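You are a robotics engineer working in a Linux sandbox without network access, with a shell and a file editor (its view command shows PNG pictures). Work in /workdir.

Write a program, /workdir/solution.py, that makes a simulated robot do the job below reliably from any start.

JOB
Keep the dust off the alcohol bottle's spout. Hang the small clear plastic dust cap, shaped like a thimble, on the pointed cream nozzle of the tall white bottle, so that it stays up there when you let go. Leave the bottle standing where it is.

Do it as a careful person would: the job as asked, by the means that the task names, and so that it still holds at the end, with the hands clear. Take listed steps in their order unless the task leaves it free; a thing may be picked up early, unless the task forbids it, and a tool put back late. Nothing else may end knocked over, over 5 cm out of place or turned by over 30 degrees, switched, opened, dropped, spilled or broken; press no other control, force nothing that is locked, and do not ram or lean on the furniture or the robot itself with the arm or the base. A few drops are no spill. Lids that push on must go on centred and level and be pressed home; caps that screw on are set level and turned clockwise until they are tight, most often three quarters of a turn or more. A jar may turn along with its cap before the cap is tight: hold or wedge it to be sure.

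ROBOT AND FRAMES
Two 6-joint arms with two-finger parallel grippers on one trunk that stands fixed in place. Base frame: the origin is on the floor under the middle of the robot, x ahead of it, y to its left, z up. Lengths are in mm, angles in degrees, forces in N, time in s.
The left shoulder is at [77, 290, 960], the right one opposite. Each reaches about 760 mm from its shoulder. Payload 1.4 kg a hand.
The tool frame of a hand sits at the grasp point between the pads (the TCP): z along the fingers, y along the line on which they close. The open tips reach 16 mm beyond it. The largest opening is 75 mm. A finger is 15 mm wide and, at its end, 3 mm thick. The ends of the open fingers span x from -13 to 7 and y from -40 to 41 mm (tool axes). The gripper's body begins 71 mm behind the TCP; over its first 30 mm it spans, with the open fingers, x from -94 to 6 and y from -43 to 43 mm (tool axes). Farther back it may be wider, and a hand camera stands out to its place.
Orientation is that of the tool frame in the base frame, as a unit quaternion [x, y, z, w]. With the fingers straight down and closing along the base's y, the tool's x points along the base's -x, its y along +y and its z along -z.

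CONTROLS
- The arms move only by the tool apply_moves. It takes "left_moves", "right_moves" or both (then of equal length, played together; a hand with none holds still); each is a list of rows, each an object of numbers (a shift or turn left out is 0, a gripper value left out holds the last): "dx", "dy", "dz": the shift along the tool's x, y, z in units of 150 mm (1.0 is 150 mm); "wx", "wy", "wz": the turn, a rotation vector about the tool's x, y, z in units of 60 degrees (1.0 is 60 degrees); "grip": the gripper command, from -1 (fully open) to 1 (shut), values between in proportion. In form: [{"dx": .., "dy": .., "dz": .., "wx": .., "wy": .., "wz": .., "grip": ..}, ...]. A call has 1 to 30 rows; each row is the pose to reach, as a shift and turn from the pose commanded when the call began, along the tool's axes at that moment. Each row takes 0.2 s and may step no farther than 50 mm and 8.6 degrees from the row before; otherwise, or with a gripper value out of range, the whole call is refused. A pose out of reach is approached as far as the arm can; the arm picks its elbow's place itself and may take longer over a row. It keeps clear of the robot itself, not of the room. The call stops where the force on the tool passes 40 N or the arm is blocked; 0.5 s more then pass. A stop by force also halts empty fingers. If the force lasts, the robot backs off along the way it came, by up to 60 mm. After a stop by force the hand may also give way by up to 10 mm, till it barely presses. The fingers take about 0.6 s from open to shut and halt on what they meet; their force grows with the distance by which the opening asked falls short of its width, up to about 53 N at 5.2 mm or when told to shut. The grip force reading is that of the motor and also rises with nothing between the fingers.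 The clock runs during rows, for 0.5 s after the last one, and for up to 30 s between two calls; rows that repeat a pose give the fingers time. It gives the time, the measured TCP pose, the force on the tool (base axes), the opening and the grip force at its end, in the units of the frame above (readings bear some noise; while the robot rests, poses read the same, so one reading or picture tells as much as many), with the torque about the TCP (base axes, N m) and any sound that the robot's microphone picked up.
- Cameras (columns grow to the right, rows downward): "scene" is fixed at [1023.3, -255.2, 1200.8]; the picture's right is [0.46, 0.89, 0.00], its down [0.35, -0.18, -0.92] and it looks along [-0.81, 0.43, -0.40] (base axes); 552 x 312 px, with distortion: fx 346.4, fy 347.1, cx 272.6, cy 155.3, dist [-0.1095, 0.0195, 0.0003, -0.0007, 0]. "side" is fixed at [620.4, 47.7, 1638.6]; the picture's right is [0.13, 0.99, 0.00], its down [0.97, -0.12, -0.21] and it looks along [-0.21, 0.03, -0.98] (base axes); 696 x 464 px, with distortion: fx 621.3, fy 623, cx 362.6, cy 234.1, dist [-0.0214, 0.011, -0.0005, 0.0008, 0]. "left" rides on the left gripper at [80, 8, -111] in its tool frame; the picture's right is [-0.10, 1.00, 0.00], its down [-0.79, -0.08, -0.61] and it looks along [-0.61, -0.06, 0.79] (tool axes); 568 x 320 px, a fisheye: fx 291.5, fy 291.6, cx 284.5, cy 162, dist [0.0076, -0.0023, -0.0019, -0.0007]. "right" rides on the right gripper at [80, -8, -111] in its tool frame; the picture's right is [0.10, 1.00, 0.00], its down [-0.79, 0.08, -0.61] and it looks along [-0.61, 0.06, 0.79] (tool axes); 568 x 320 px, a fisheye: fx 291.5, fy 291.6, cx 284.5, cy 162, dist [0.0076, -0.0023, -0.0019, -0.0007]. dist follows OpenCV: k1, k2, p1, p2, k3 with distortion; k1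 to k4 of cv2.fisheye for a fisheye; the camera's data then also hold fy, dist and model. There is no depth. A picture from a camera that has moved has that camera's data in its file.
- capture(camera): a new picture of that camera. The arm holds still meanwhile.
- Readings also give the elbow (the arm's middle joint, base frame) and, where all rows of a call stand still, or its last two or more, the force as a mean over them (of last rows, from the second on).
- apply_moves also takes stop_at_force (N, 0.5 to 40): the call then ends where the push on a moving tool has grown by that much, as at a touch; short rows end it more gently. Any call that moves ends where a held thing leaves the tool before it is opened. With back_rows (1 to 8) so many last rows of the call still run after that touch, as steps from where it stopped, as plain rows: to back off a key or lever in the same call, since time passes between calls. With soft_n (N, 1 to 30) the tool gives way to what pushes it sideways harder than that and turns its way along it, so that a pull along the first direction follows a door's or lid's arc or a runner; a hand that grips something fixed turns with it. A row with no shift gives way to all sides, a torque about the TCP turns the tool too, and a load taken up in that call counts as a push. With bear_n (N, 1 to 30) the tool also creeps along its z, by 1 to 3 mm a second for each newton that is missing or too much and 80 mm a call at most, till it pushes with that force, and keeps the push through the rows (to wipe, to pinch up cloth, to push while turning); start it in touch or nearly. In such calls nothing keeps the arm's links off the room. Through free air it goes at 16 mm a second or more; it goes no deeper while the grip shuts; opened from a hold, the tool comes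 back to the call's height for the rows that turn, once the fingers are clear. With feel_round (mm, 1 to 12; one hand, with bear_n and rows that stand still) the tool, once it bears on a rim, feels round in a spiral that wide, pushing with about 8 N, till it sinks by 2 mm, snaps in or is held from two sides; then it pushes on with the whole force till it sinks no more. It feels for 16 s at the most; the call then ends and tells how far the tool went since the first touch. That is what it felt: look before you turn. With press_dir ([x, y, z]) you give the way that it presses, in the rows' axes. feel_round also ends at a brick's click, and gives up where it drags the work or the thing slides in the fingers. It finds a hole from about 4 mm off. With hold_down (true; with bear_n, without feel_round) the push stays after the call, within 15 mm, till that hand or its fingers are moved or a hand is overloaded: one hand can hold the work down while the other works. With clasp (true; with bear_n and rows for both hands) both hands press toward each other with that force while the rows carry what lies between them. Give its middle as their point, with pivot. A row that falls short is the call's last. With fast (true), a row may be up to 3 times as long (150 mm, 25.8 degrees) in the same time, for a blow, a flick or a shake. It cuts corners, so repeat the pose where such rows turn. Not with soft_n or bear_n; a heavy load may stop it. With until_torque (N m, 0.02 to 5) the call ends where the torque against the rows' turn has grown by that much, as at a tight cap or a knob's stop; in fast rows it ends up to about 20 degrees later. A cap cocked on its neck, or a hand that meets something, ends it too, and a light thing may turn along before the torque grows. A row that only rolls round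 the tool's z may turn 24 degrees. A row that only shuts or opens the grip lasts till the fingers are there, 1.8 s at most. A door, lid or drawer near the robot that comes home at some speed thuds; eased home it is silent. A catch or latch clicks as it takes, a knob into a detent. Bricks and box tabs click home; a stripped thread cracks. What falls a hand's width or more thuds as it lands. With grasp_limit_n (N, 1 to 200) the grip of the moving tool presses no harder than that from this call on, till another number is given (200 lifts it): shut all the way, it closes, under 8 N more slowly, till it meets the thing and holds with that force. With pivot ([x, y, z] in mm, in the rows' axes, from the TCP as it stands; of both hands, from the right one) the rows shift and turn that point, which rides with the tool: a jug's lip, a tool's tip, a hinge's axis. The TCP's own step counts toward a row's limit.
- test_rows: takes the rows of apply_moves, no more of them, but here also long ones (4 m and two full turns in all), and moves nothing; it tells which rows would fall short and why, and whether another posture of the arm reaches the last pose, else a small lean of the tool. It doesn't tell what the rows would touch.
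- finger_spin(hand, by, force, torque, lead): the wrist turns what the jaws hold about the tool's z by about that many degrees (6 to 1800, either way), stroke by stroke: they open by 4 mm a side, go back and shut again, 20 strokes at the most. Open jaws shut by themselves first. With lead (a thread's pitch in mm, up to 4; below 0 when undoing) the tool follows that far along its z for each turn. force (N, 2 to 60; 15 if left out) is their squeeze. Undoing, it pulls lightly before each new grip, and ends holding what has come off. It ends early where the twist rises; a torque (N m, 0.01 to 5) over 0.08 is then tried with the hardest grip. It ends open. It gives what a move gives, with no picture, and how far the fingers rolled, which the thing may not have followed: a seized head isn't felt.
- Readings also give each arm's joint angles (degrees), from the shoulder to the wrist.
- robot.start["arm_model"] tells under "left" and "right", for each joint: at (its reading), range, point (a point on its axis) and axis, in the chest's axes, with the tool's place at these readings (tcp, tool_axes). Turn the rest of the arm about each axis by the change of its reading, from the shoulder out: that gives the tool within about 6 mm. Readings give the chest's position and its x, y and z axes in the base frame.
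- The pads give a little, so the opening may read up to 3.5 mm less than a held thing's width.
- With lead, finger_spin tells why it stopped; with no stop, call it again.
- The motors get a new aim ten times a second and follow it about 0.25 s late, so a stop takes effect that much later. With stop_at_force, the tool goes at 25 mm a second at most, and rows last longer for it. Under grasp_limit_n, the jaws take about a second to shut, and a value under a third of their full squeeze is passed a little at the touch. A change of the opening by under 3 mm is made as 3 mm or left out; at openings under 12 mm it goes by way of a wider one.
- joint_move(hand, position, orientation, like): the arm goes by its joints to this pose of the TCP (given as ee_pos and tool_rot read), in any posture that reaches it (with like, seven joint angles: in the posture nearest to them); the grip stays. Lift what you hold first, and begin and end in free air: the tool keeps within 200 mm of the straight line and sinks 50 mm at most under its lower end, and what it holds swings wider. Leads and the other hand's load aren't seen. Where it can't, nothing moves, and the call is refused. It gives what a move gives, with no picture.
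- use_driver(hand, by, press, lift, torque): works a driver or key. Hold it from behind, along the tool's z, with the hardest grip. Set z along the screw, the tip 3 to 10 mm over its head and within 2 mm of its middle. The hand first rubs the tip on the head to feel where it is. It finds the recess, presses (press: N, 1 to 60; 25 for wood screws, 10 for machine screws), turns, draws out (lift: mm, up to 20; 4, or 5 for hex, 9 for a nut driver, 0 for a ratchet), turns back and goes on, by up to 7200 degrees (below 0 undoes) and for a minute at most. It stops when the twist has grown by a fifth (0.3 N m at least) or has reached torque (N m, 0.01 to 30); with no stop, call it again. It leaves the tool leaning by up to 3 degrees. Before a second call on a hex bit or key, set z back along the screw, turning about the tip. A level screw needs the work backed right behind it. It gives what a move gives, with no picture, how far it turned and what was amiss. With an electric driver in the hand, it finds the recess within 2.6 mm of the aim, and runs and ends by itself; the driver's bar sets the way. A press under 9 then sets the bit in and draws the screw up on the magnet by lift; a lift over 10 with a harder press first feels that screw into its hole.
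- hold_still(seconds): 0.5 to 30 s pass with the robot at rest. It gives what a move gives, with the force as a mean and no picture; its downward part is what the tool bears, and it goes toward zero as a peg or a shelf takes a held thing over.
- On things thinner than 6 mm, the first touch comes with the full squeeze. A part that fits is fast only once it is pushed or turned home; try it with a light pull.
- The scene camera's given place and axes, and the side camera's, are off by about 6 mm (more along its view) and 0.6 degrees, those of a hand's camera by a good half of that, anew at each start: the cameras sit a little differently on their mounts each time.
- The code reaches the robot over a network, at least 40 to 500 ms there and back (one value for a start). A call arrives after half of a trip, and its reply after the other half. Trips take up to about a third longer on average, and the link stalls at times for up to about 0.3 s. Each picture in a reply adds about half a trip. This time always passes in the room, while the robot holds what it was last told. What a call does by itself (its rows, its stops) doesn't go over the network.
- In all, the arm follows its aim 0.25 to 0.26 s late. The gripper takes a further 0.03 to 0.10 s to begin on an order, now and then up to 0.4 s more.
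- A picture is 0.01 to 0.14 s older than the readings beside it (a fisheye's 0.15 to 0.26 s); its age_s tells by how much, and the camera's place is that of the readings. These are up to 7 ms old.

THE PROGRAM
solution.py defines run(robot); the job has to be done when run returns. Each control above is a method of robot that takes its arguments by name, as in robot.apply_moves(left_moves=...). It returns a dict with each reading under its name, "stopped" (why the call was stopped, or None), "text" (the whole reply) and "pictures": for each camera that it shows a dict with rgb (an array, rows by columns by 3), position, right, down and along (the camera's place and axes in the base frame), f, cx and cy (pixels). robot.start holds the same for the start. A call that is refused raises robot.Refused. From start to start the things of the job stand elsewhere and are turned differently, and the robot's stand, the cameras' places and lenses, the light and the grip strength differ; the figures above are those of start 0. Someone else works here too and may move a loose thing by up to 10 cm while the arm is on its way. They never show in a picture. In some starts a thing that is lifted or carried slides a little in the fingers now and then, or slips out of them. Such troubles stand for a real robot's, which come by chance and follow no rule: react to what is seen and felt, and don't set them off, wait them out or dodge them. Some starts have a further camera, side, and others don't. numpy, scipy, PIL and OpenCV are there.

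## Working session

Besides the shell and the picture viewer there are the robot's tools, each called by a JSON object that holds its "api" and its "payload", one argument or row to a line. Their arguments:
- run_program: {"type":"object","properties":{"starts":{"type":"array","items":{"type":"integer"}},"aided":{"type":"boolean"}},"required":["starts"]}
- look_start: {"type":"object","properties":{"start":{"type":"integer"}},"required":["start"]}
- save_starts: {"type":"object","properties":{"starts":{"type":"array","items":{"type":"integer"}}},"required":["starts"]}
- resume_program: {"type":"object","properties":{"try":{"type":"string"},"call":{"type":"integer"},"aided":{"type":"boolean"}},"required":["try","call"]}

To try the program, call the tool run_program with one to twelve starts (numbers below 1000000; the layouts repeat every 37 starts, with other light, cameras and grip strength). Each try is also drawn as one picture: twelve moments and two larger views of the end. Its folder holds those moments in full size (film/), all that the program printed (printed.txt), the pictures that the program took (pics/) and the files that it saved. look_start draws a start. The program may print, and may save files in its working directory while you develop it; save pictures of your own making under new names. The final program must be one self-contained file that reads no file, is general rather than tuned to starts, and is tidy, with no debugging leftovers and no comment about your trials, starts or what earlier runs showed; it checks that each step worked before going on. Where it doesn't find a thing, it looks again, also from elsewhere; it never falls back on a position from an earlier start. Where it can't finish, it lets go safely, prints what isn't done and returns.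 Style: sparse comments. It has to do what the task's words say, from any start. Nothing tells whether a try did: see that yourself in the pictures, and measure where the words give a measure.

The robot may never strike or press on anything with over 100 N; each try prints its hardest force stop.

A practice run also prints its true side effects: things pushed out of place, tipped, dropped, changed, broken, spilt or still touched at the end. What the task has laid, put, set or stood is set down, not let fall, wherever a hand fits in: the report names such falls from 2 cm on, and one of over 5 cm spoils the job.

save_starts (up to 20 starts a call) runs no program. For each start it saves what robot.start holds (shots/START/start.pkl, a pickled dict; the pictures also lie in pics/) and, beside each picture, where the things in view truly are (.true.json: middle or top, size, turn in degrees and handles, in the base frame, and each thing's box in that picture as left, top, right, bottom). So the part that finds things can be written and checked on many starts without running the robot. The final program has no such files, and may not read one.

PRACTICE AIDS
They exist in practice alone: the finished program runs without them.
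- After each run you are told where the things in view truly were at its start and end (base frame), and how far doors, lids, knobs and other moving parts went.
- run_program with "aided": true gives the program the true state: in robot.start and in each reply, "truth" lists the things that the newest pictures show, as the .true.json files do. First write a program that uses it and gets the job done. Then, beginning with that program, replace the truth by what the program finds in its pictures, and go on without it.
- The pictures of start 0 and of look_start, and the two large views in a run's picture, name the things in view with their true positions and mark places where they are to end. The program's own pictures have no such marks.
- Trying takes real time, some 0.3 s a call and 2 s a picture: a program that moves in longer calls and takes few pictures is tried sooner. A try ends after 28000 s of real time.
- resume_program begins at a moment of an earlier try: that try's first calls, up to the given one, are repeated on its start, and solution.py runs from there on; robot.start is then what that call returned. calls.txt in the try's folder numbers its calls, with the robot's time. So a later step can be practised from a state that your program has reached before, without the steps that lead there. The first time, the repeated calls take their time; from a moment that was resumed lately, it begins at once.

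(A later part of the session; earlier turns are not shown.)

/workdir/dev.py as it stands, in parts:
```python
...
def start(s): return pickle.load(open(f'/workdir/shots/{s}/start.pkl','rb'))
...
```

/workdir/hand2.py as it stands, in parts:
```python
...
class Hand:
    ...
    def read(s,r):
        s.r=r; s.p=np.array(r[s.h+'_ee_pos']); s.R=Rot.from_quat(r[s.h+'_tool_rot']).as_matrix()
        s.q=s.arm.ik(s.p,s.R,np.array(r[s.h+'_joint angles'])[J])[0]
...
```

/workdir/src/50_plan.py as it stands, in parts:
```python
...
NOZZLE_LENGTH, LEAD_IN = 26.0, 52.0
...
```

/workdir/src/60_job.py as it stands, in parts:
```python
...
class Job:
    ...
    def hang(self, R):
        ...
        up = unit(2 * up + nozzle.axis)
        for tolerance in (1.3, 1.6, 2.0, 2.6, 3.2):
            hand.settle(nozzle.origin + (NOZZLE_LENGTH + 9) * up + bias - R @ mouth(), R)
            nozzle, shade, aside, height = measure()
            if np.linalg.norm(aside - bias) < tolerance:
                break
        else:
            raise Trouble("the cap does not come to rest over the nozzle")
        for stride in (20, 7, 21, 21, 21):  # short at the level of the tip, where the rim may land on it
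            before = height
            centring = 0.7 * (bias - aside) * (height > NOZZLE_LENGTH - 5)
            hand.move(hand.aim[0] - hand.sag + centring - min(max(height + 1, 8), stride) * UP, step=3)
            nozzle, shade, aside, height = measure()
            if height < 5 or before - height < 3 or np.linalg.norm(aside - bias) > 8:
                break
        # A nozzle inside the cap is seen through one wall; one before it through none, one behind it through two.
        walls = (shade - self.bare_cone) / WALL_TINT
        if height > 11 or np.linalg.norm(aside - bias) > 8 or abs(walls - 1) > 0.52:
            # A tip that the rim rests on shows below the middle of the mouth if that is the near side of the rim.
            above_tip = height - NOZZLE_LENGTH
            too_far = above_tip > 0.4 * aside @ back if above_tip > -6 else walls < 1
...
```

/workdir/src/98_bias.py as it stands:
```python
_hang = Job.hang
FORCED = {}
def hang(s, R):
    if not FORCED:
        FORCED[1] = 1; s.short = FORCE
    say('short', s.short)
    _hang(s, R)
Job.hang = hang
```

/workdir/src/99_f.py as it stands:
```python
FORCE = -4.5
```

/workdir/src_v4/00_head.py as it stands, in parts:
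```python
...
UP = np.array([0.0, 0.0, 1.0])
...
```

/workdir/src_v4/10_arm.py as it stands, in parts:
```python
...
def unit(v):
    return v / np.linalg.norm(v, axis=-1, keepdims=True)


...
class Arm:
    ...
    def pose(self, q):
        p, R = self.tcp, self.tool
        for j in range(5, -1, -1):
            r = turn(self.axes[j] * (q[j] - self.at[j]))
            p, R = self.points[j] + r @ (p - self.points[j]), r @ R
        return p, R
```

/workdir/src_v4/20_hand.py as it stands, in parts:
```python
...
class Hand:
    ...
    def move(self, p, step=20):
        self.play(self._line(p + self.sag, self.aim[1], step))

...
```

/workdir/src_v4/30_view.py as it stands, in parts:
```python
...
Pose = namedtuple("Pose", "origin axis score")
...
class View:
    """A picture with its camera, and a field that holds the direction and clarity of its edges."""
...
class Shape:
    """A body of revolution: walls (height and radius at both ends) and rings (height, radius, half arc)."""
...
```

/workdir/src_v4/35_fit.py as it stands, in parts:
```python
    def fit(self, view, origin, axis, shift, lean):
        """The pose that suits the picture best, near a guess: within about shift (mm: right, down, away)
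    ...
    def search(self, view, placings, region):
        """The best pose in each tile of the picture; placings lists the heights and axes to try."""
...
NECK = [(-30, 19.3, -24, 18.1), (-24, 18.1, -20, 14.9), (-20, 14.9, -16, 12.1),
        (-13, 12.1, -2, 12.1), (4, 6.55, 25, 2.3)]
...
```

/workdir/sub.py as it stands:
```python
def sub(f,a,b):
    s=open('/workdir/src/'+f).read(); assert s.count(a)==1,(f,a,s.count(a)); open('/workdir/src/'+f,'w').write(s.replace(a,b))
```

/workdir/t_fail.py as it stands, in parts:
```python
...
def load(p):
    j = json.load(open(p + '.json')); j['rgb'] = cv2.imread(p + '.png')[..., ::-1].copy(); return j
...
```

```bash
cd /workdir && for s in 185055 185045 185049; do echo == $s; sed -n '/ short /,$p' runs/038_start$s/trace.txt | grep -v 'side\|bottle_in' | cut -c1-170; done
```

```text
== 185055
  128  short -4.5
  128  hang 
  132      [26 scene]   T cap ([493.0, 154.0, 931.0], 175, -158.0) bot [542.0, 109.0, 868.0]
  132      [27 left] [485.9, 154.4, 954.8] 20.6 T cap ([493.0, 155.0, 931.0], 175, -158.0) bot [542.0, 109.0, 868.0]
  132    face_nozzle = view Pose([538.3 104.8 883.3] [-0.0, 0.04, 1.0] 0.89)
  132    see_held = Pose([490.2 152.1 943.7] [-0.0, 0.0, -1.0] 0.61)
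  139    [28 left] [515.2, 115.8, 953.7] 20.6 T cap ([523.0, 116.0, 930.0], 175, -158.0) bot [542.0, 109.0, 868.0]
  139    see_held = Pose([519.5 113.2 943.1] [-0.0, 0.0, -1.0] 0.68)
  139    see_nozzle = Pose([541.6 100.8 877.7] [-0.02, 0.06, 1.0] 0.93) tint -0.022 flank 0.002
  143    [29 left] [541.1, 103.1, 939.1] 20.6 T cap ([549.0, 104.0, 915.0], 175, -158.0) bot [542.0, 109.0, 868.0]
  143    see_held = Pose([545.5 100.9 928.5] [-0.01, 0.01, -1.0] 0.64)
  143    see_nozzle = Pose([541.2 102.1 876.2] [-0.04, 0.08, 1.0] 0.82) tint -0.022 flank -0.003
  146    [30 left] [541.5, 103.0, 927.8] 20.6 T cap ([549.0, 104.0, 905.0], 175, -158.0) bot [542.0, 109.0, 868.0]
  146    see_held = Pose([546.2 100.9 917.7] [0.0, 0.0, -1.0] 0.62)
  146    see_nozzle = Pose([540.9 102.9 875. ] [-0.01, 0.06, 1.0] 0.91) tint -0.029 flank 0.070
  148    [31 left] [546.5, 100.8, 928.5] 20.6 T cap ([555.0, 101.0, 906.0], 177, -158.0) bot [547.0, 107.0, 869.0]
  148    see_held = Pose([551.4  98.5 918.3] [0.03, -0.01, -1.0] 0.68)
  148    see_nozzle = Pose([545.5 100.7 875.5] [0.01, 0.05, 1.0] 0.87) tint -0.024 flank 0.078
  148    TROUBLE the cap did not go onto the nozzle
  148  recover 
  154  [32 left] [546.3, 102.0, 978.5] 20.5 T cap ([554.0, 103.0, 955.0], 174, -154.0) bot [542.0, 109.0, 868.0]
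  154  see_held = Pose([550.5  99.3 967.9] [-0.01, 0.0, -1.0] 0.72)
  154  short 0.5
  154  hang 
  156      [34 scene]   T cap ([486.0, 157.0, 929.0], 174, -154.0) bot [542.0, 109.0, 868.0]
  156      [35 left] [478.1, 157.2, 952.7] 20.5 T cap ([486.0, 157.0, 929.0], 174, -154.0) bot [542.0, 109.0, 868.0]
  156    face_nozzle = view Pose([540.2 103.8 882.4] [0.01, 0.04, 1.0] 0.88)
  156    see_held = Pose([482.4 155.1 942. ] [-0.02, 0.01, -1.0] 0.62)
  163    [36 left] [517.8, 113.4, 952.5] 20.5 T cap ([526.0, 115.0, 929.0], 175, -154.0) bot [542.0, 109.0, 868.0]
  163    see_held = Pose([522.6 111.7 942.3] [-0.0, 0.0, -1.0] 0.65)
  163    see_nozzle = Pose([542.  101.1 877.5] [-0.02, 0.07, 1.0] 0.91) tint -0.028 flank 0.000
  167    [37 left] [536.4, 103.9, 939.5] 20.5 T cap ([545.0, 105.0, 916.0], 174, -154.0) bot [542.0, 109.0, 868.0]
  167    see_held = Pose([540.8 101.6 928.9] [-0.01, 0.01, -1.0] 0.61)
  167    see_nozzle = Pose([541.  101.4 876.3] [-0.04, 0.07, 1.0] 0.88) tint -0.039 flank 0.006
  169    [38 left] [537.4, 104.1, 928.5] 20.5 T cap ([546.0, 105.0, 905.0], 175, -154.0) bot [542.0, 109.0, 868.0]
  169    see_held = Pose([541.8 101.6 917.6] [0.01, 0.0, -1.0] 0.59)
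  169    see_nozzle = Pose([541.3 102.2 874.2] [-0.01, 0.06, 1.0] 0.89) tint -0.044 flank 0.089
  171    [39 left] [536.6, 104.4, 921.0] 20.5 T cap ([545.0, 105.0, 898.0], 175, -154.0) bot [542.0, 109.0, 868.0]
  171    see_held = Pose([541.3 102.3 910.7] [0.01, 0.0, -1.0] 0.59)
  171    see_nozzle = Pose([541.4 102.7 874.3] [0.01, 0.06, 1.0] 0.83) tint 0.052 flank 0.137
  174    [40 left] [537.8, 103.9, 903.1] 20.5 T cap ([547.0, 104.0, 880.0], 175, -154.0) bot [546.0, 106.0, 869.0]
  174    see_held = Pose([542.3 101.8 891.7] [0.01, -0.0, -1.0] 0.62)
  174    see_nozzle = Pose([541.  102.7 876.2] [0.02, 0.04, 1.0] 0.89) tint 0.060 flank -0.142
  174    let_go at [537.8 103.9 903.1] aim [535.4 106.  892.1]
  179  is_hung 
  180      [42 scene]   T cap ([542.0, 109.0, 879.0], 180, -155.0) bot [542.0, 109.0, 868.0]
  180      [43 left] [481.3, 154.5, 955.7] 48.5 T cap ([542.0, 109.0, 879.0], 180, -155.0) bot [542.0, 109.0, 868.0]
  180    face_nozzle = view Pose([541.2 102.8 881.7] [-0.04, 0.07, 1.0] 0.85)
  180    see_nozzle = Pose([541.2 102.8 881.7] [-0.04, 0.07, 1.0] 0.85) tint 0.033 flank 0.129
  180  is_hung = True
== 185045
  103  short -4.5
  103  hang 
  108      [20 left] [479.7, 150.9, 956.9] 20.3 T cap ([487.0, 154.0, 929.0], 167, -151.0) bot [536.0, 107.0, 868.0]
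  108    face_nozzle = view Pose([540.1 101.4 879.1] [0.01, -0.03, 1.0] 0.81)
  108    see_held = Pose([482.7 151.  942.5] [-0.03, 0.01, -1.0] 0.63)
  122    [21 left] [516.5, 108.7, 953.2] 20.3 T cap ([525.0, 114.0, 925.0], 169, -151.0) bot [536.0, 107.0, 868.0]
  122    see_held = Pose([520.  108.5 939.1] [0.01, -0.0, -1.0] 0.56)
  122    see_nozzle = Pose([536.6  99.2 878.5] [-0.05, 0.02, 1.0] 0.84) tint -0.025 flank 0.015
  127    [22 left] [536.5, 97.1, 944.3] 20.3 T cap ([546.0, 104.0, 916.0], 169, -151.0) bot [536.0, 107.0, 868.0]
  127    see_held = Pose([539.9  96.9 930. ] [0.0, -0.0, -1.0] 0.57)
  127    see_nozzle = Pose([535.1  98.3 877.7] [-0.06, 0.02, 1.0] 0.66) tint -0.012 flank 0.002
  130    [23 left] [536.3, 96.5, 932.2] 20.3 T cap ([546.0, 103.0, 905.0], 169, -151.0) bot [536.0, 107.0, 868.0]
  130    see_held = Pose([540.   96.2 918.5] [0.01, -0.01, -1.0] 0.56)
  130    see_nozzle = Pose([533.6  98.2 877. ] [-0.03, 0.01, 1.0] 0.83) tint -0.022 flank 0.078
  133    [24 left] [540.8, 94.8, 932.6] 20.3 T cap ([551.0, 101.0, 905.0], 171, -151.0) bot [541.0, 105.0, 869.0]
  133    see_held = Pose([544.6  94.  918.6] [0.04, -0.02, -1.0] 0.60)
  133    see_nozzle = Pose([538.3  95.8 877.3] [-0.01, 0.0, 1.0] 0.80) tint -0.009 flank 0.088
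  133    TROUBLE the cap did not go onto the nozzle
  133  recover 
  139  [25 left] [540.4, 94.2, 982.4] 20.3 T cap ([550.0, 101.0, 954.0], 169, -151.0) bot [536.0, 107.0, 868.0]
  139  see_held = Pose([544.   94.2 968.5] [0.01, -0.0, -1.0] 0.62)
  139  short 0.5
  139  hang 
  142      [27 left] [481.3, 152.6, 956.4] 20.3 T cap ([488.0, 156.0, 928.0], 164, -150.0) bot [536.0, 107.0, 868.0]
  142    face_nozzle = view Pose([537.  103.5 881.4] [0.04, -0.05, 1.0] 0.82)
  142    see_held = Pose([484.3 153.  942. ] [-0.04, 0.02, -1.0] 0.62)
  149    [28 left] [515.3, 110.1, 954.7] 20.3 T cap ([524.0, 115.0, 926.0], 167, -151.0) bot [536.0, 107.0, 868.0]
  149    see_held = Pose([518.5 109.5 940.4] [0.0, -0.0, -1.0] 0.52)
  149    see_nozzle = Pose([536.5  99.1 879.1] [-0.04, 0.02, 1.0] 0.85) tint -0.020 flank 0.020
  154    [29 left] [532.4, 100.8, 944.5] 20.3 T cap ([541.0, 106.0, 916.0], 167, -151.0) bot [536.0, 107.0, 868.0]
  154    see_held = Pose([535.6 100.  930.4] [0.0, -0.0, -1.0] 0.53)
  154    see_nozzle = Pose([534.9  99.  878.2] [-0.05, 0.03, 1.0] 0.80) tint -0.013 flank 0.002
  158    [30 left] [532.1, 99.8, 944.9] 20.3 T cap ([541.0, 105.0, 916.0], 167, -151.0) bot [536.0, 107.0, 868.0]
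  158    see_held = Pose([535.4  99.5 930.5] [0.0, -0.0, -1.0] 0.54)
  158    see_nozzle = Pose([535.6  99.4 878.1] [-0.06, 0.03, 1.0] 0.78) tint -0.011 flank 0.007
  161    [31 left] [531.0, 99.0, 932.7] 20.3 T cap ([540.0, 105.0, 904.0], 167, -151.0) bot [536.0, 107.0, 868.0]
  161    see_held = Pose([534.7  98.8 918.7] [0.01, -0.01, -1.0] 0.53)
  161    see_nozzle = Pose([534.9  98.4 876.9] [-0.05, 0.02, 1.0] 0.83) tint -0.007 flank 0.106
  163    [32 left] [531.1, 98.9, 925.6] 20.3 T cap ([540.0, 105.0, 897.0], 167, -151.0) bot [536.0, 107.0, 868.0]
  163    see_held = Pose([534.6  98.5 911.4] [0.01, -0.01, -1.0] 0.54)
  163    see_nozzle = Pose([533.3  98.4 877.1] [-0.05, 0.02, 1.0] 0.86) tint 0.077 flank 0.104
  166    [33 left] [532.9, 97.8, 909.7] 20.3 T cap ([543.0, 104.0, 881.0], 168, -151.0) bot [539.0, 106.0, 869.0]
  166    see_held = Pose([536.4  97.2 895.2] [0.02, -0.01, -1.0] 0.58)
  166    see_nozzle = Pose([534.7  98.  876.9] [-0.02, 0.01, 1.0] 0.86) tint 0.083 flank -0.090
  166    let_go at [532.9  97.8 909.7] aim [531.   99.5 899.3]
  172  is_hung 
  174      [35 left] [476.1, 155.5, 952.1] 48.3 T cap ([537.0, 107.0, 879.0], 180, -155.0) bot [536.0, 107.0, 868.0]
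  174    face_nozzle = view Pose([539.1 102.3 880.6] [-0.02, -0.01, 1.0] 0.83)
  174    see_nozzle = Pose([539.1 102.3 880.6] [-0.02, -0.01, 1.0] 0.83) tint 0.050 flank 0.127
  174  is_hung = True
== 185049
  114  short -4.5
  114  hang 
  119      [22 left] [564.9, 199.9, 950.3] 20.5 T cap ([573.0, 198.0, 934.0], 176, -165.0) bot [619.0, 141.0, 868.0]
  119    face_nozzle = view Pose([621.  140.3 869.1] [0.0, -0.01, 1.0] 0.74)
  119    see_held = Pose([570.  198.1 940.8] [-0.02, 0.01, -1.0] 0.78)
  129    [23 left] [598.0, 146.4, 938.8] 20.5 T cap ([607.0, 145.0, 923.0], 177, -166.0) bot [619.0, 141.0, 868.0]
  129    see_held = Pose([603.2 144.7 929.4] [-0.02, 0.0, -1.0] 0.77)
  129    see_nozzle = Pose([618.4 139.1 869.6] [-0.0, 0.0, 1.0] 0.85) tint -0.041 flank 0.000
  133    [24 left] [617.6, 140.0, 932.5] 20.5 T cap ([627.0, 140.0, 916.0], 177, -166.0) bot [619.0, 141.0, 868.0]
  133    see_held = Pose([622.9 138.3 923.2] [-0.01, 0.0, -1.0] 0.73)
  133    see_nozzle = Pose([618.6 138.4 869.1] [0.0, 0.0, 1.0] 0.78) tint -0.045 flank 0.008
  136    [25 left] [618.2, 139.8, 920.7] 20.5 T cap ([627.0, 139.0, 905.0], 177, -166.0) bot [619.0, 141.0, 868.0]
  136    see_held = Pose([623.7 138.4 911.5] [-0.0, 0.0, -1.0] 0.75)
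  136    see_nozzle = Pose([617.3 139.  869. ] [-0.04, 0.02, 1.0] 0.93) tint -0.048 flank 0.057
  137    [26 left] [624.5, 137.3, 921.5] 20.5 T cap ([635.0, 137.0, 906.0], 180, -167.0) bot [626.0, 139.0, 869.0]
  137    see_held = Pose([630.3 135.8 912.6] [0.03, -0.01, -1.0] 0.75)
  137    see_nozzle = Pose([622.6 137.1 870.2] [0.03, -0.0, 1.0] 0.87) tint -0.046 flank 0.046
  137    TROUBLE the cap did not go onto the nozzle
  137  recover 
  143  [27 left] [624.9, 138.0, 970.0] 20.5 T cap ([634.0, 138.0, 954.0], 176, -166.0) bot [619.0, 141.0, 868.0]
  143  see_held = Pose([630.1 136.3 960.4] [-0.02, 0.0, -1.0] 0.84)
  143  short 0.5
  143  hang 
  146      [29 left] [551.9, 184.7, 950.3] 20.5 T cap ([560.0, 183.0, 934.0], 176, -166.0) bot [619.0, 141.0, 868.0]
  146    face_nozzle = view Pose([619.9 140.8 869.9] [0.02, -0.01, 1.0] 0.79)
  146    see_held = Pose([557.1 183.4 940.6] [-0.03, 0.01, -1.0] 0.72)
  158    [30 left] [596.7, 147.1, 937.0] 20.5 T cap ([606.0, 147.0, 921.0], 177, -167.0) bot [619.0, 141.0, 868.0]
  158    see_held = Pose([602.1 145.8 927.3] [-0.01, 0.01, -1.0] 0.77)
  158    see_nozzle = Pose([617.9 138.3 870. ] [-0.0, -0.0, 1.0] 0.91) tint -0.060 flank 0.002
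  162    [31 left] [612.4, 138.5, 931.7] 20.5 T cap ([622.0, 139.0, 915.0], 177, -167.0) bot [619.0, 141.0, 868.0]
  162    see_held = Pose([617.8 137.  922.3] [-0.01, 0.0, -1.0] 0.74)
  162    see_nozzle = Pose([618.7 137.5 869.1] [-0.01, 0.0, 1.0] 0.81) tint -0.033 flank 0.004
  164    [32 left] [611.7, 139.2, 916.4] 20.5 T cap ([621.0, 139.0, 901.0], 177, -167.0) bot [619.0, 141.0, 868.0]
  164    see_held = Pose([617.2 138.  907.1] [-0.01, 0.0, -1.0] 0.74)
  164    see_nozzle = Pose([616.4 139.1 869.9] [-0.01, 0.0, 1.0] 0.86) tint 0.040 flank 0.141
  166    [33 left] [614.0, 140.1, 914.8] 20.5 T cap ([623.0, 139.0, 899.0], 178, -167.0) bot [619.0, 141.0, 868.0]
  166    see_held = Pose([619.2 137.8 905.6] [0.0, -0.0, -1.0] 0.75)
  166    see_nozzle = Pose([616.1 139.6 869.1] [-0.01, 0.0, 1.0] 0.84) tint 0.037 flank 0.149
  166    TROUBLE the cap did not go onto the nozzle
  166  recover 
  172  [34 left] [613.2, 140.7, 963.3] 20.5 T cap ([622.0, 140.0, 947.0], 177, -167.0) bot [619.0, 141.0, 868.0]
  172  see_held = Pose([618.5 139.3 953.6] [-0.02, 0.01, -1.0] 0.79)
  172  short 5.5
  172  hang 
  174      [36 left] [551.2, 184.1, 951.5] 20.5 T cap ([559.0, 182.0, 935.0], 176, -167.0) bot [619.0, 141.0, 868.0]
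  174    face_nozzle = view Pose([620.3 140.3 870. ] [-0.01, -0.0, 1.0] 0.74)
  174    see_held = Pose([556.4 182.9 941.3] [-0.02, 0.01, -1.0] 0.73)
  183    [37 left] [595.7, 145.6, 937.9] 20.5 T cap ([605.0, 145.0, 922.0], 177, -166.0) bot [619.0, 141.0, 868.0]
  183    see_held = Pose([601.4 145.1 928.3] [-0.01, -0.0, -1.0] 0.76)
  183    see_nozzle = Pose([619.2 139.5 869.7] [-0.01, 0.0, 1.0] 0.90) tint -0.040 flank 0.002
  187    [38 left] [607.3, 142.5, 931.1] 20.5 T cap ([616.0, 141.0, 915.0], 177, -167.0) bot [619.0, 141.0, 868.0]
  187    see_held = Pose([612.7 141.  921.6] [-0.01, 0.0, -1.0] 0.76)
  187    see_nozzle = Pose([618.6 139.3 869.6] [-0.01, 0.0, 1.0] 0.88) tint -0.037 flank 0.012
  190    [39 left] [608.6, 140.9, 919.5] 20.5 T cap ([618.0, 141.0, 904.0], 178, -167.0) bot [619.0, 141.0, 868.0]
  190    see_held = Pose([614.2 139.7 909.9] [0.0, -0.0, -1.0] 0.74)
  190    see_nozzle = Pose([616.5 139.3 868.7] [-0.02, 0.01, 1.0] 0.89) tint -0.053 flank 0.132
  192    [40 left] [606.8, 141.9, 911.5] 20.5 T cap ([616.0, 141.0, 896.0], 178, -167.0) bot [619.0, 141.0, 868.0]
  192    see_held = Pose([612.5 140.7 902.3] [0.0, -0.0, -1.0] 0.69)
  192    see_nozzle = Pose([616.2 139.7 869.6] [-0.01, 0.0, 1.0] 0.81) tint 0.049 flank 0.103
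  194    [41 left] [607.8, 142.7, 895.6] 20.5 T cap ([617.0, 141.0, 880.0], 178, -167.0) bot [617.0, 142.0, 869.0]
  194    see_held = Pose([613.4 141.5 886.1] [0.01, -0.0, -1.0] 0.58)
  194    see_nozzle = Pose([614.  141.  868.9] [-0.02, -0.0, 1.0] 0.87) tint 0.064 flank -0.141
  194    let_go at [607.8 142.7 895.6] aim [605.6 142.7 887.4]
  199  is_hung 
  201      [43 left] [552.1, 186.0, 947.9] 48.3 T cap ([619.0, 140.0, 879.0], 180, -166.0) bot [619.0, 141.0, 868.0]
  201    face_nozzle = view Pose([620.4 140.4 870. ] [0.0, -0.02, 1.0] 0.73)
  201    see_nozzle = Pose([620.4 140.4 870. ] [0.0, -0.02, 1.0] 0.73) tint 0.044 flank 0.128
  201  is_hung = True
```

```bash
cd /workdir && export OMP_NUM_THREADS=1 && python - <<'E'
from sub import sub
sub('60_job.py', '''        for stride in (20, 7, 21, 21, 21):  # short at the level of the tip, where the rim may land on it
            before = height
            centring = 0.7 * (bias - aside) * (height > NOZZLE_LENGTH - 5)
            hand.move(hand.aim[0] - hand.sag + centring - min(max(height + 1, 8), stride) * UP, step=3)
''', '''        for strides in range(5):
            before, entering = height, height > NOZZLE_LENGTH - 4
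            stride = 7 if entering and strides else np.clip(height + 1, 8, 20)  # the rim may have met the tip
            hand.move(hand.aim[0] - hand.sag + 0.7 * (bias - aside) * entering - stride * UP, step=3)
''')
E
echo "FORCE = 9" > src/99_f.py; ./build.sh src/90_dev.py src/98_bias.py src/99_f.py
```

```text
1177 solution.py
```

{"api": "run_program", "payload": {
  "starts": [185060,259086,185041,185052],
  "aided": true
}}

```text
start 185060: the program ran to its end; ended at 177 s after 79 calls; force stops 0; side effects: none; picture: runs/039_start185060/film.png
truly, at the start (base frame, mm): clear dust cap middle [587.0, -120.0, 761.0], turned -90.0 degrees; alcohol bottle cap middle [650.0, 55.0, 868.0], turned 14.0 degrees; stencil case middle [512.0, 150.0, 754.0], turned -90.0 degrees; grey screwdriver middle [529.0, 243.0, 761.0], turned 125.0 degrees; flux syringe cap middle [529.0, 210.0, 762.0], turned 118.0 degrees; plastic pry pick middle [545.0, 150.0, 753.0], turned -90.0 degrees; earpiece speaker middle [554.0, 198.0, 754.0], turned -89.0 degrees; flux syringe middle [562.0, 228.0, 762.0], turned 118.0 degrees; toothbrush middle [525.0, 317.0, 758.0], turned 129.0 degrees; used wick piece middle [551.0, 286.0, 753.0], turned -90.0 degrees
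truly, at the end (base frame, mm): clear dust cap middle [650.0, 55.0, 879.0], turned -167.0 degrees; alcohol bottle cap middle [650.0, 55.0, 868.0], turned 14.0 degrees; ring light thumbscrew middle [539.0, 607.0, 971.0], turned to -0.0 degrees (shut 0.0, open 360.0); zoom knob middle [522.0, 627.0, 997.0], turned to 0.0 degrees (shut 0.0, open 270.0); soldering iron middle [471.0, 505.0, 764.0], turned 180.0 degrees; toothbrush middle [525.0, 317.0, 758.0], turned 129.0 degrees; grey screwdriver middle [529.0, 243.0, 761.0], turned 125.0 degrees; phone main board middle [545.0, 462.0, 773.0], turned -64.0 degrees; used wick piece middle [551.0, 286.0, 753.0], turned -90.0 degrees; board holder middle [560.0, 473.0, 769.0], turned -64.0 degrees; microscope head middle [562.0, 650.0, 1048.0], slid to -0.0 (shut -20.0, open 20.0); flux syringe cap middle [529.0, 210.0, 762.0], turned 118.0 degrees; solder wick spool middle [511.0, 555.0, 764.0], turned -90.0 degrees; soldering iron cord middle [491.0, 395.0, 687.0]; flux syringe middle [562.0, 228.0, 762.0], turned 118.0 degrees; crumpled tissue middle [600.0, 340.0, 760.0]
truly, parts that move: ring light thumbscrew turns from 0 (shut) to 360 (open) degrees: -0 at the start, -0 to -0 on the way, -0 at the end; zoom knob turns from 0 (shut) to 270 (open) degrees: 0 at the start, 0 to 0 on the way, 0 at the end; microscope head slides from -20 (shut) to 20 (open) mm: -0 at the start, -0 to -0 on the way, -0 at the end; plate temperature dial turns from 0 (shut) to 270 (open) degrees: 0 at the start, 0 to 0 on the way, 0 at the end; preheating plate switch turns from 0 (shut) to 44 (open) degrees: -0 at the start, -0 to -0 on the way, -0 at the end; tweezers arm turns from 0 (shut) to 3 (open) degrees: -0 at the start, -0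 to -0 on the way, -0 at the end
Setback: the cap did not go onto the nozzle.
The cap hangs on the nozzle.

start 259086: the program ran to its end; ended at 137 s after 61 calls; force stops 0; side effects: none; picture: runs/039_start259086/film.png
truly, at the start (base frame, mm): clear dust cap middle [587.0, -20.0, 761.0], turned -90.0 degrees; alcohol bottle cap middle [619.0, 141.0, 868.0], turned 148.0 degrees; stencil case middle [512.0, 250.0, 754.0], turned -90.0 degrees; plastic pry pick middle [545.0, 250.0, 753.0], turned -90.0 degrees; grey screwdriver middle [528.0, 343.0, 761.0], turned 125.0 degrees; flux syringe cap middle [529.0, 310.0, 762.0], turned 118.0 degrees; alcohol bottle middle [619.0, 141.0, 806.0], turned 148.0 degrees; flux syringe middle [562.0, 328.0, 762.0], turned 118.0 degrees; phone battery middle [617.0, 270.0, 760.0], turned -91.0 degrees; used wick piece middle [551.0, 386.0, 753.0], turned -90.0 degrees; toothbrush middle [525.0, 417.0, 758.0], turned 129.0 degrees; opened phone middle [629.0, 268.0, 757.0], turned -91.0 degrees
truly, at the end (base frame, mm): clear dust cap middle [619.0, 141.0, 879.0], turned -160.0 degrees; alcohol bottle cap middle [619.0, 141.0, 868.0], turned 148.0 degrees; grey screwdriver middle [528.0, 343.0, 761.0], turned 125.0 degrees; flux syringe cap middle [529.0, 310.0, 762.0], turned 118.0 degrees; toothbrush middle [525.0, 417.0, 758.0], turned 129.0 degrees; stencil case middle [512.0, 250.0, 754.0], turned -90.0 degrees; used wick piece middle [551.0, 386.0, 753.0], turned -90.0 degrees; flux syringe middle [562.0, 328.0, 762.0], turned 118.0 degrees; earpiece speaker middle [554.0, 298.0, 754.0], turned -89.0 degrees; plastic pry pick middle [545.0, 250.0, 753.0], turned -90.0 degrees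; soldering iron middle [471.0, 605.0, 764.0], turned 180.0 degrees; crumpled tissue middle [600.0, 440.0, 760.0]; steel spatula middle [608.0, 407.0, 755.0], turned 128.0 degrees; phone main board middle [545.0, 562.0, 773.0], turned -64.0 degrees; soldering iron cord middle [491.0, 495.0, 687.0]; board holder middle [560.0, 573.0, 769.0], turned -64.0 degrees
truly, parts that move: ring light thumbscrew turns from 0 (shut) to 360 (open) degrees: -0 at the start, -0 to -0 on the way, -0 at the end; plate temperature dial turns from 0 (shut) to 270 (open) degrees: 0 at the start, 0 to 0 on the way, 0 at the end; preheating plate switch turns from 0 (shut) to 44 (open) degrees: -0 at the start, -0 to -0 on the way, -0 at the end; tweezers arm turns from 0 (shut) to 3 (open) degrees: -0 at the start, -0 to -0 on the way, -0 at the end
The cap hangs on the nozzle.

start 185041: the program ran to its end; ended at 176 s after 90 calls; force stops 0; side effects: none; picture: runs/039_start185041/film.png
truly, at the start (base frame, mm): clear dust cap middle [587.0, -70.0, 761.0], turned -90.0 degrees; alcohol bottle cap middle [523.0, 31.0, 868.0], turned 96.0 degrees; alcohol bottle middle [523.0, 31.0, 806.0], turned 96.0 degrees; stencil case middle [512.0, 200.0, 754.0], turned -90.0 degrees; grey screwdriver middle [529.0, 293.0, 761.0], turned 125.0 degrees; plastic pry pick middle [545.0, 200.0, 753.0], turned -90.0 degrees; earpiece speaker middle [554.0, 248.0, 754.0], turned -89.0 degrees; flux syringe middle [562.0, 278.0, 762.0], turned 118.0 degrees; phone battery middle [617.0, 220.0, 760.0], turned -91.0 degrees; toothbrush middle [525.0, 367.0, 758.0], turned 129.0 degrees; opened phone middle [629.0, 218.0, 757.0], turned -91.0 degrees; charging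 board middle [627.0, 314.0, 754.0], turned -90.0 degrees; steel spatula middle [608.0, 357.0, 755.0], turned 128.0 degrees
truly, at the end (base frame, mm): clear dust cap middle [523.0, 31.0, 879.0], turned -168.0 degrees; alcohol bottle cap middle [523.0, 31.0, 868.0], turned 96.0 degrees; grey screwdriver middle [529.0, 293.0, 761.0], turned 125.0 degrees; toothbrush middle [525.0, 367.0, 758.0], turned 129.0 degrees; soldering iron middle [471.0, 555.0, 764.0], turned 180.0 degrees; flux syringe cap middle [529.0, 260.0, 762.0], turned 118.0 degrees; used wick piece middle [551.0, 336.0, 753.0], turned -90.0 degrees; stencil case middle [512.0, 200.0, 754.0], turned -90.0 degrees; ring light thumbscrew middle [539.0, 657.0, 971.0], turned to -0.0 degrees (shut 0.0, open 360.0); flux syringe middle [562.0, 278.0, 762.0], turned 118.0 degrees; zoom knob middle [522.0, 677.0, 997.0], turned to 0.0 degrees (shut 0.0, open 270.0); phone main board middle [545.0, 512.0, 773.0], turned -64.0 degrees; earpiece speaker middle [554.0, 248.0, 754.0], turned -89.0 degrees; board holder middle [560.0, 523.0, 769.0], turned -64.0 degrees; soldering iron cord middle [491.0, 445.0, 687.0]; plastic pry pick middle [545.0, 200.0, 753.0], turned -90.0 degrees
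truly, parts that move: ring light thumbscrew turns from 0 (shut) to 360 (open) degrees: -0 at the start, -0 to -0 on the way, -0 at the end; zoom knob turns from 0 (shut) to 270 (open) degrees: 0 at the start, 0 to 0 on the way, 0 at the end; plate temperature dial turns from 0 (shut) to 270 (open) degrees: 0 at the start, 0 to 0 on the way, 0 at the end; preheating plate switch turns from 0 (shut) to 44 (open) degrees: -0 at the start, -0 to -0 on the way, -0 at the end; tweezers arm turns from 0 (shut) to 3 (open) degrees: -0 at the start, -0 to -0 on the way, -0 at the end
Setback: the cap did not go onto the nozzle.
The cap hangs on the nozzle.

start 185052: the program ran to its end; ended at 173 s after 83 calls; force stops 0; side effects: none; picture: runs/039_start185052/film.png
truly, at the start (base frame, mm): clear dust cap middle [537.0, -120.0, 761.0], turned -90.0 degrees; alcohol bottle cap middle [570.0, 0.0, 868.0], turned 137.0 degrees; stencil case middle [462.0, 150.0, 754.0], turned -90.0 degrees; grey screwdriver middle [479.0, 243.0, 761.0], turned 125.0 degrees; plastic pry pick middle [495.0, 150.0, 753.0], turned -90.0 degrees; flux syringe cap middle [479.0, 210.0, 762.0], turned 118.0 degrees; earpiece speaker middle [504.0, 198.0, 754.0], turned -89.0 degrees; alcohol bottle middle [570.0, 0.0, 806.0], turned 137.0 degrees; flux syringe middle [512.0, 228.0, 762.0], turned 118.0 degrees; phone battery middle [567.0, 170.0, 760.0], turned -91.0 degrees; used wick piece middle [501.0, 286.0, 753.0], turned -90.0 degrees; toothbrush middle [475.0, 317.0, 758.0], turned 129.0 degrees; opened phone middle [579.0, 168.0, 757.0], turned -91.0 degrees; flex cable middle [583.0, 239.0, 755.0], turned -90.0 degrees; steel dipping dish middle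 [655.0, -110.0, 764.0], turned -90.0 degrees
truly, at the end (base frame, mm): clear dust cap middle [570.0, 0.0, 879.0], turned -151.0 degrees; alcohol bottle cap middle [570.0, 0.0, 868.0], turned 138.0 degrees; soldering iron middle [421.0, 505.0, 764.0], turned 180.0 degrees; toothbrush middle [475.0, 317.0, 758.0], turned 129.0 degrees; phone main board middle [495.0, 462.0, 773.0], turned -64.0 degrees; grey screwdriver middle [479.0, 243.0, 761.0], turned 125.0 degrees; board holder middle [510.0, 473.0, 769.0], turned -64.0 degrees; used wick piece middle [501.0, 286.0, 753.0], turned -90.0 degrees; microscope head middle [512.0, 650.0, 1048.0], slid to -0.0 (shut -20.0, open 20.0); flux syringe cap middle [479.0, 210.0, 762.0], turned 118.0 degrees; solder wick spool middle [461.0, 555.0, 764.0], turned -90.0 degrees; crumpled tissue middle [550.0, 340.0, 760.0]; flux syringe middle [512.0, 228.0, 762.0], turned 118.0 degrees; soldering iron cord middle [441.0, 395.0, 687.0]; steel spatula middle [558.0, 307.0, 755.0], turned 128.0 degrees; focus knob middle [611.0, 574.0, 965.0], turned to -0.2 degrees (shut -300.0, open 300.0)
truly, parts that move: microscope head slides from -20 (shut) to 20 (open) mm: -0 at the start, -0 to -0 on the way, -0 at the end; focus knob turns from -300 (shut) to 300 (open) degrees: -0.2 at the start, -0.2 to -0.2 on the way, -0.2 at the end; plate temperature dial turns from 0 (shut) to 270 (open) degrees: 0 at the start, 0 to 0 on the way, 0 at the end; preheating plate switch turns from 0 (shut) to 44 (open) degrees: -0 at the start, -0 to -0 on the way, -0 at the end; ring light thumbscrew turns from 0 (shut) to 360 (open) degrees: -0 at the start, -0 to -0 on the way, -0 at the end; zoom knob turns from 0 (shut) to 270 (open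) degrees: 0 at the start, 0 to 0 on the way, 0 at the end; tweezers arm turns from 0 (shut) to 3 (open) degrees: -0 at the start, -0 to -0 on the way, -0 at the end; holder jaw slides from -3 (shut) to 8 (open) mm: -0.1 at the start, -0.1 to -0.1 on the way, -0.1 at the end
Setback: the cap did not go onto the nozzle.
The cap hangs on the nozzle.
```

```bash
cd /workdir && cat > t_hang.py <<'E'
import sys, glob, re, pickle, numpy as np, solution as S
from scipy.spatial.transform import Rotation
for f in sorted(glob.glob(f'runs/{sys.argv[1]}*/log.pkl')):
    L = pickle.load(open(f, 'rb')); b0 = None; s = f[5:21] + ':'
    for e in L:
        F = dict(e['fits']); cam = e['cam']
        if 'hang' not in e['stack'] or 'see_held' not in F or not e['cap'] or not e['bot']: continue
        if 'face_nozzle' in F: s += '\n   '; b0 = np.array(e['bot']['centre']); continue
        if 'see_nozzle' not in F: continue
        R = Rotation.from_quat(e['pose'][cam + '_tool_rot']).as_matrix(); ahead = S.unit(R[:, 2] * [1, 1, 0])
        D = np.array(e['cap']['centre']) - b0; n, c = S.Pose(*F['see_nozzle'][0]), S.Pose(*F['see_held'][0]); off = c.origin + 17 * c.axis - n.origin
        if D @ ahead < -15 and D[2] > 50: continue
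        s += ' | h%.0f(%.1f) a%.1f(%.1f) bot%.0f' % (D[2] - 11, off[2], D @ ahead, off @ ahead, (e['bot']['centre'] - b0) @ ahead)
    print(s)
E
OMP_NUM_THREADS=1 python t_hang.py 039; grep -h "short\|TROUBLE" runs/039*/trace.txt
```

```text
039_start185041/:
    | h39(35.8) a-14.4(-10.5) bot0 | h38(35.4) a-11.0(-7.4) bot0 | h26(24.8) a-10.2(-7.0) bot0 | h26(24.4) a-7.4(-6.3) bot4
    | h38(34.8) a-10.2(-6.0) bot0 | h37(34.0) a-6.4(-3.0) bot0 | h25(24.0) a-5.0(-1.7) bot0 | h19(18.2) a-6.4(-4.1) bot0 | h1(0.0) a-5.0(-0.0) bot-3
039_start185052/:
    | h37(34.9) a-12.0(-8.6) bot0 | h35(33.2) a-9.8(-6.5) bot0 | h27(24.3) a-8.9(-3.6) bot0 | h27(23.7) a-1.7(-2.4) bot6
    | h34(31.9) a-5.0(-1.6) bot0 | h25(24.0) a-3.6(-0.7) bot0 | h19(16.8) a-5.0(-0.5) bot-1 | h2(0.6) a-4.5(2.2) bot-4
039_start185060/:
    | h39(38.9) a-24.1(-22.3) bot0 | h33(32.6) a-10.8(-9.1) bot0 | h27(26.9) a-8.5(-8.7) bot0 | h27(25.6) a-5.4(-6.3) bot3
    | h39(38.2) a-22.8(-20.6) bot0 | h33(31.7) a-5.8(-3.3) bot0 | h26(25.7) a-3.5(-3.4) bot0 | h20(20.0) a-2.6(-1.9) bot0 | h1(0.8) a-1.7(-0.4) bot-1
039_start259086/:
    | h37(36.4) a-4.1(-9.1) bot0 | h24(22.9) a-5.4(-7.6) bot0 | h19(17.7) a-5.4(-6.0) bot-1 | h2(0.6) a-4.1(-2.0) bot-4
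  101  short 9
  124    TROUBLE the cap did not go onto the nozzle
  129  short 4
   98  short 9
  127    TROUBLE the cap did not go onto the nozzle
  133  short 4
  104  short 9
  128    TROUBLE the cap did not go onto the nozzle
  135  short 4
  100  short 9
```

```bash
cd /workdir && export OMP_NUM_THREADS=1 && nproc && cat > t_dep6.py <<'E'
import glob, pickle, re, numpy as np, solution as S
from multiprocessing import Pool
from scipy.spatial.transform import Rotation
HEAD = S.Shape(S.NECK[3:], S.NECK_RINGS, 1.0, scale=0.957)
BODY = S.Shape([(-42, 19.5, -30, 19.3)] + S.NECK[:3], [], 1.0, scale=0.957)
RING = S.Shape([(6, 10.46, 16, 10.75)], [(16.83, 10.6, 180)], 1.0)
def scan(shape, v, pose, span=14):
    ray = S.unit(pose.origin - v.origin); best = []
    ds = np.arange(-span, span + .1, 2.0)
    for d in ds: best.append(shape.fit(v, pose.origin + d * ray, pose.axis, [1, 1, 0.01], [0.01, 2]).score)
    best = np.array(best); w = np.exp((best - best.max()) / 0.015)
    return ds @ w / w.sum(), best.max()
def one(f):
    L = pickle.load(open(f, 'rb')); start = int(re.search(r'start(\d+)', f).group(1))
    tr = open(f.replace('log.pkl', 'trace.txt')).read()
    mounts = dict(zip(('right', 'left'), [np.fromstring(m, sep=' ') for m in re.findall(r'mount_error = \[(.*)\]', tr)]))
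    if len(mounts) < 2: return
    def view(e): v = S.View(e['pic']); v.origin += mounts[e['cam']] @ v.axes; return v
    tracks, post, hang = [], None, []
    for e in L:
        F = dict(e['fits']); e['F'] = F
        if e['cam'] not in mounts or e['cam'] + '_ee_pos' not in e['pose']: continue
        if 'hang' in e['stack']:
            if 'see_held' in F and e['cap'] and e['bot'] and e['cap']['tilt'] > 90 and ('see_nozzle' in F or 'face_nozzle' in F): hang.append(e)
        elif hang: break
        elif 'pick' in e['stack'] and 'caps_in' in F: tracks = [e]
        elif 'track' in F: tracks.append(e)
        elif 'see_held' in F: post = e
    D = [np.array(e['cap']['centre']) - e['bot']['centre'] + [0, 0, 6] for e in hang]
    hov = [k for k, d in enumerate(D) if d[2] > 47 and np.linalg.norm(d[:2]) < 12.5 and k > 1]
    if not hov or 'face_nozzle' not in hang[0]['F'] or post is None or len(tracks) < 2: return
    k = hov[0]; e = hang[k]; cam = e['cam']; R = Rotation.from_quat(e['pose'][cam + '_tool_rot']).as_matrix(); ahead = S.unit(R[:, 2] * [1, 1, 0])
    N = [S.Pose(*(x['F'].get('see_nozzle') or x['F']['face_nozzle'])[0]) for x in hang]; c = S.Pose(*e['F']['see_held'][0]); v = view(e); ray = S.unit(N[k].origin - v.origin)
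    o = dict(start=start, run=int(f[5:8]), layout=start % 37, y=D[k] @ ahead - (c.origin - N[k].origin) @ ahead, lean=np.mean([np.degrees(n.axis @ ahead) for n in N[:2]]), droop=N[k].origin[2] - S.COLLAR,
             face=(N[0].origin - N[1].origin) @ ray, h12=(N[1].origin - N[k].origin) @ ray, white=v.white.mean(), noise=np.log(np.percentile(v.energy, 25)), sharp=np.log(np.percentile(v.energy, 99.5) / v.white.mean() ** 2), mount=mounts[cam][2], left=cam == 'left', cs=c.score, ns=N[k].score, width=e['pose'][cam + '_width'])
    v1 = view(hang[1])
    o['head'], _ = scan(HEAD, v1, N[1]); o['body'], _ = scan(BODY, v1, N[1]); o['head2'], _ = scan(HEAD, v, N[k])
    vp = view(post); cp = S.Pose(*post['F']['see_held'][0]); o['capfree'], o['capscore'] = scan(S.CAP, vp, cp); o['ring'], _ = scan(RING, vp, cp)
    vt = view(tracks[-1]); ct = S.Pose(*tracks[-1]['F']['track'][0]); rt = S.unit(ct.origin - vt.origin)
    o['trackfree'], _ = scan(S.CAP, vt, ct); o['trackring'], _ = scan(RING, vt, ct); o['tshift'] = (S.Pose(*tracks[1]['F']['track'][0]).origin - ct.origin) @ rt
    o['dist'] = np.linalg.norm(ct.origin - vt.origin); o['pickdroop'] = ct.origin[2] - 767; o['slid'] = (np.array(post['cap']['centre'])[2] - post['pose'][cam + '_ee_pos'][2]) - (767 - tracks[-1]['pose'][cam + '_ee_pos'][2]) if post['cap'] else 0
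    o['ttilt'] = 180 - e['cap']['tilt']
    return o
if __name__ == '__main__':
    with Pool(4) as p: out = [o for o in p.map(one, sorted(glob.glob('runs/02[4-9]*/log.pkl') + glob.glob('runs/0[3-9]*/log.pkl')), 1) if o]
    pickle.dump(out, open('dep6.pkl', 'wb')); print(len(out))
E
time python t_dep6.py; cat > t_dep7.py <<'E'
import pickle, numpy as np
out = pickle.load(open('dep6.pkl', 'rb')); C = {k: np.array([o[k] for o in out], float) for k in out[0]}; y = C['y']
def reg(*keys, show=True):
    X = np.c_[np.ones(len(y)), *[C[k] for k in keys]]; b = np.linalg.lstsq(X, y, rcond=None)[0]; r = y - X @ b
    if show: print(keys, b.round(2).tolist(), 'sd %.2f' % r.std())
    return r
r = reg('lean')
for k in C:
    if k not in ('y', 'lean'): print('%-10s mean %.2f sd %.2f ' % (k, C[k].mean(), C[k].std()), end=''); reg('lean', k)
E
python t_dep7.py
```

```text
1
61
('lean',) [1.62, -0.69] sd 1.97
start      mean 319583.28 sd 231732.25 ('lean', 'start') [2.16, -0.68, -0.0] sd 1.93
run        mean 30.79 sd 4.32 ('lean', 'run') [2.14, -0.7, -0.02] sd 1.97
layout     mean 18.52 sd 9.98 ('lean', 'layout') [2.06, -0.69, -0.02] sd 1.95
droop      mean 4.76 sd 8.22 ('lean', 'droop') [0.52, -0.32, 0.13] sd 1.87
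face       mean -0.95 sd 2.50 ('lean', 'face') [1.68, -0.7, 0.05] sd 1.96
h12        mean -0.20 sd 1.13 ('lean', 'h12') [1.53, -0.67, -0.37] sd 1.92
white      mean 1.71 sd 0.13 ('lean', 'white') [4.4, -0.69, -1.62] sd 1.96
noise      mean -9.08 sd 0.51 ('lean', 'noise') [1.4, -0.69, -0.02] sd 1.97
sharp      mean -1.93 sd 0.18 ('lean', 'sharp') [5.95, -0.72, 2.23] sd 1.93
mount      mean -0.78 sd 4.01 ('lean', 'mount') [1.64, -0.69, 0.02] sd 1.96
left       mean 0.75 sd 0.43 ('lean', 'left') [0.96, -0.65, 0.8] sd 1.94
cs         mean 0.76 sd 0.10 ('lean', 'cs') [11.37, -0.55, -13.06] sd 1.49
ns         mean 0.82 sd 0.07 ('lean', 'ns') [-0.23, -0.7, 2.28] sd 1.96
width      mean 20.46 sd 0.21 ('lean', 'width') [87.95, -0.78, -4.21] sd 1.78
head       mean 0.71 sd 1.44 ('lean', 'head') [1.42, -0.7, 0.29] sd 1.92
body       mean -0.71 sd 3.52 ('lean', 'body') [1.61, -0.7, -0.03] sd 1.96
head2      mean 0.11 sd 0.65 ('lean', 'head2') [1.59, -0.7, 0.41] sd 1.95
capfree    mean 3.45 sd 1.95 ('lean', 'capfree') [0.46, -0.77, 0.37] sd 1.84
capscore   mean 0.88 sd 0.08 ('lean', 'capscore') [-4.72, -0.61, 7.14] sd 1.89
ring       mean 2.40 sd 2.96 ('lean', 'ring') [2.03, -0.6, -0.22] sd 1.87
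trackfree  mean 0.55 sd 0.88 ('lean', 'trackfree') [1.84, -0.58, -0.65] sd 1.90
trackring  mean -0.65 sd 1.04 ('lean', 'trackring') [2.02, -0.71, 0.56] sd 1.88
tshift     mean -1.02 sd 1.24 ('lean', 'tshift') [2.03, -0.43, 0.72] sd 1.87
dist       mean 145.71 sd 4.16 ('lean', 'dist') [2.97, -0.69, -0.01] sd 1.97
pickdroop  mean 4.29 sd 8.82 ('lean', 'pickdroop') [-0.13, -0.04, 0.22] sd 1.67
slid       mean -0.10 sd 0.99 ('lean', 'slid') [1.68, -0.71, 0.34] sd 1.94
ttilt      mean 3.26 sd 2.16 ('lean', 'ttilt') [1.04, -0.64, 0.16] sd 1.94
real	6m58.279s
user	10m14.315s
sys	2m19.367s
```

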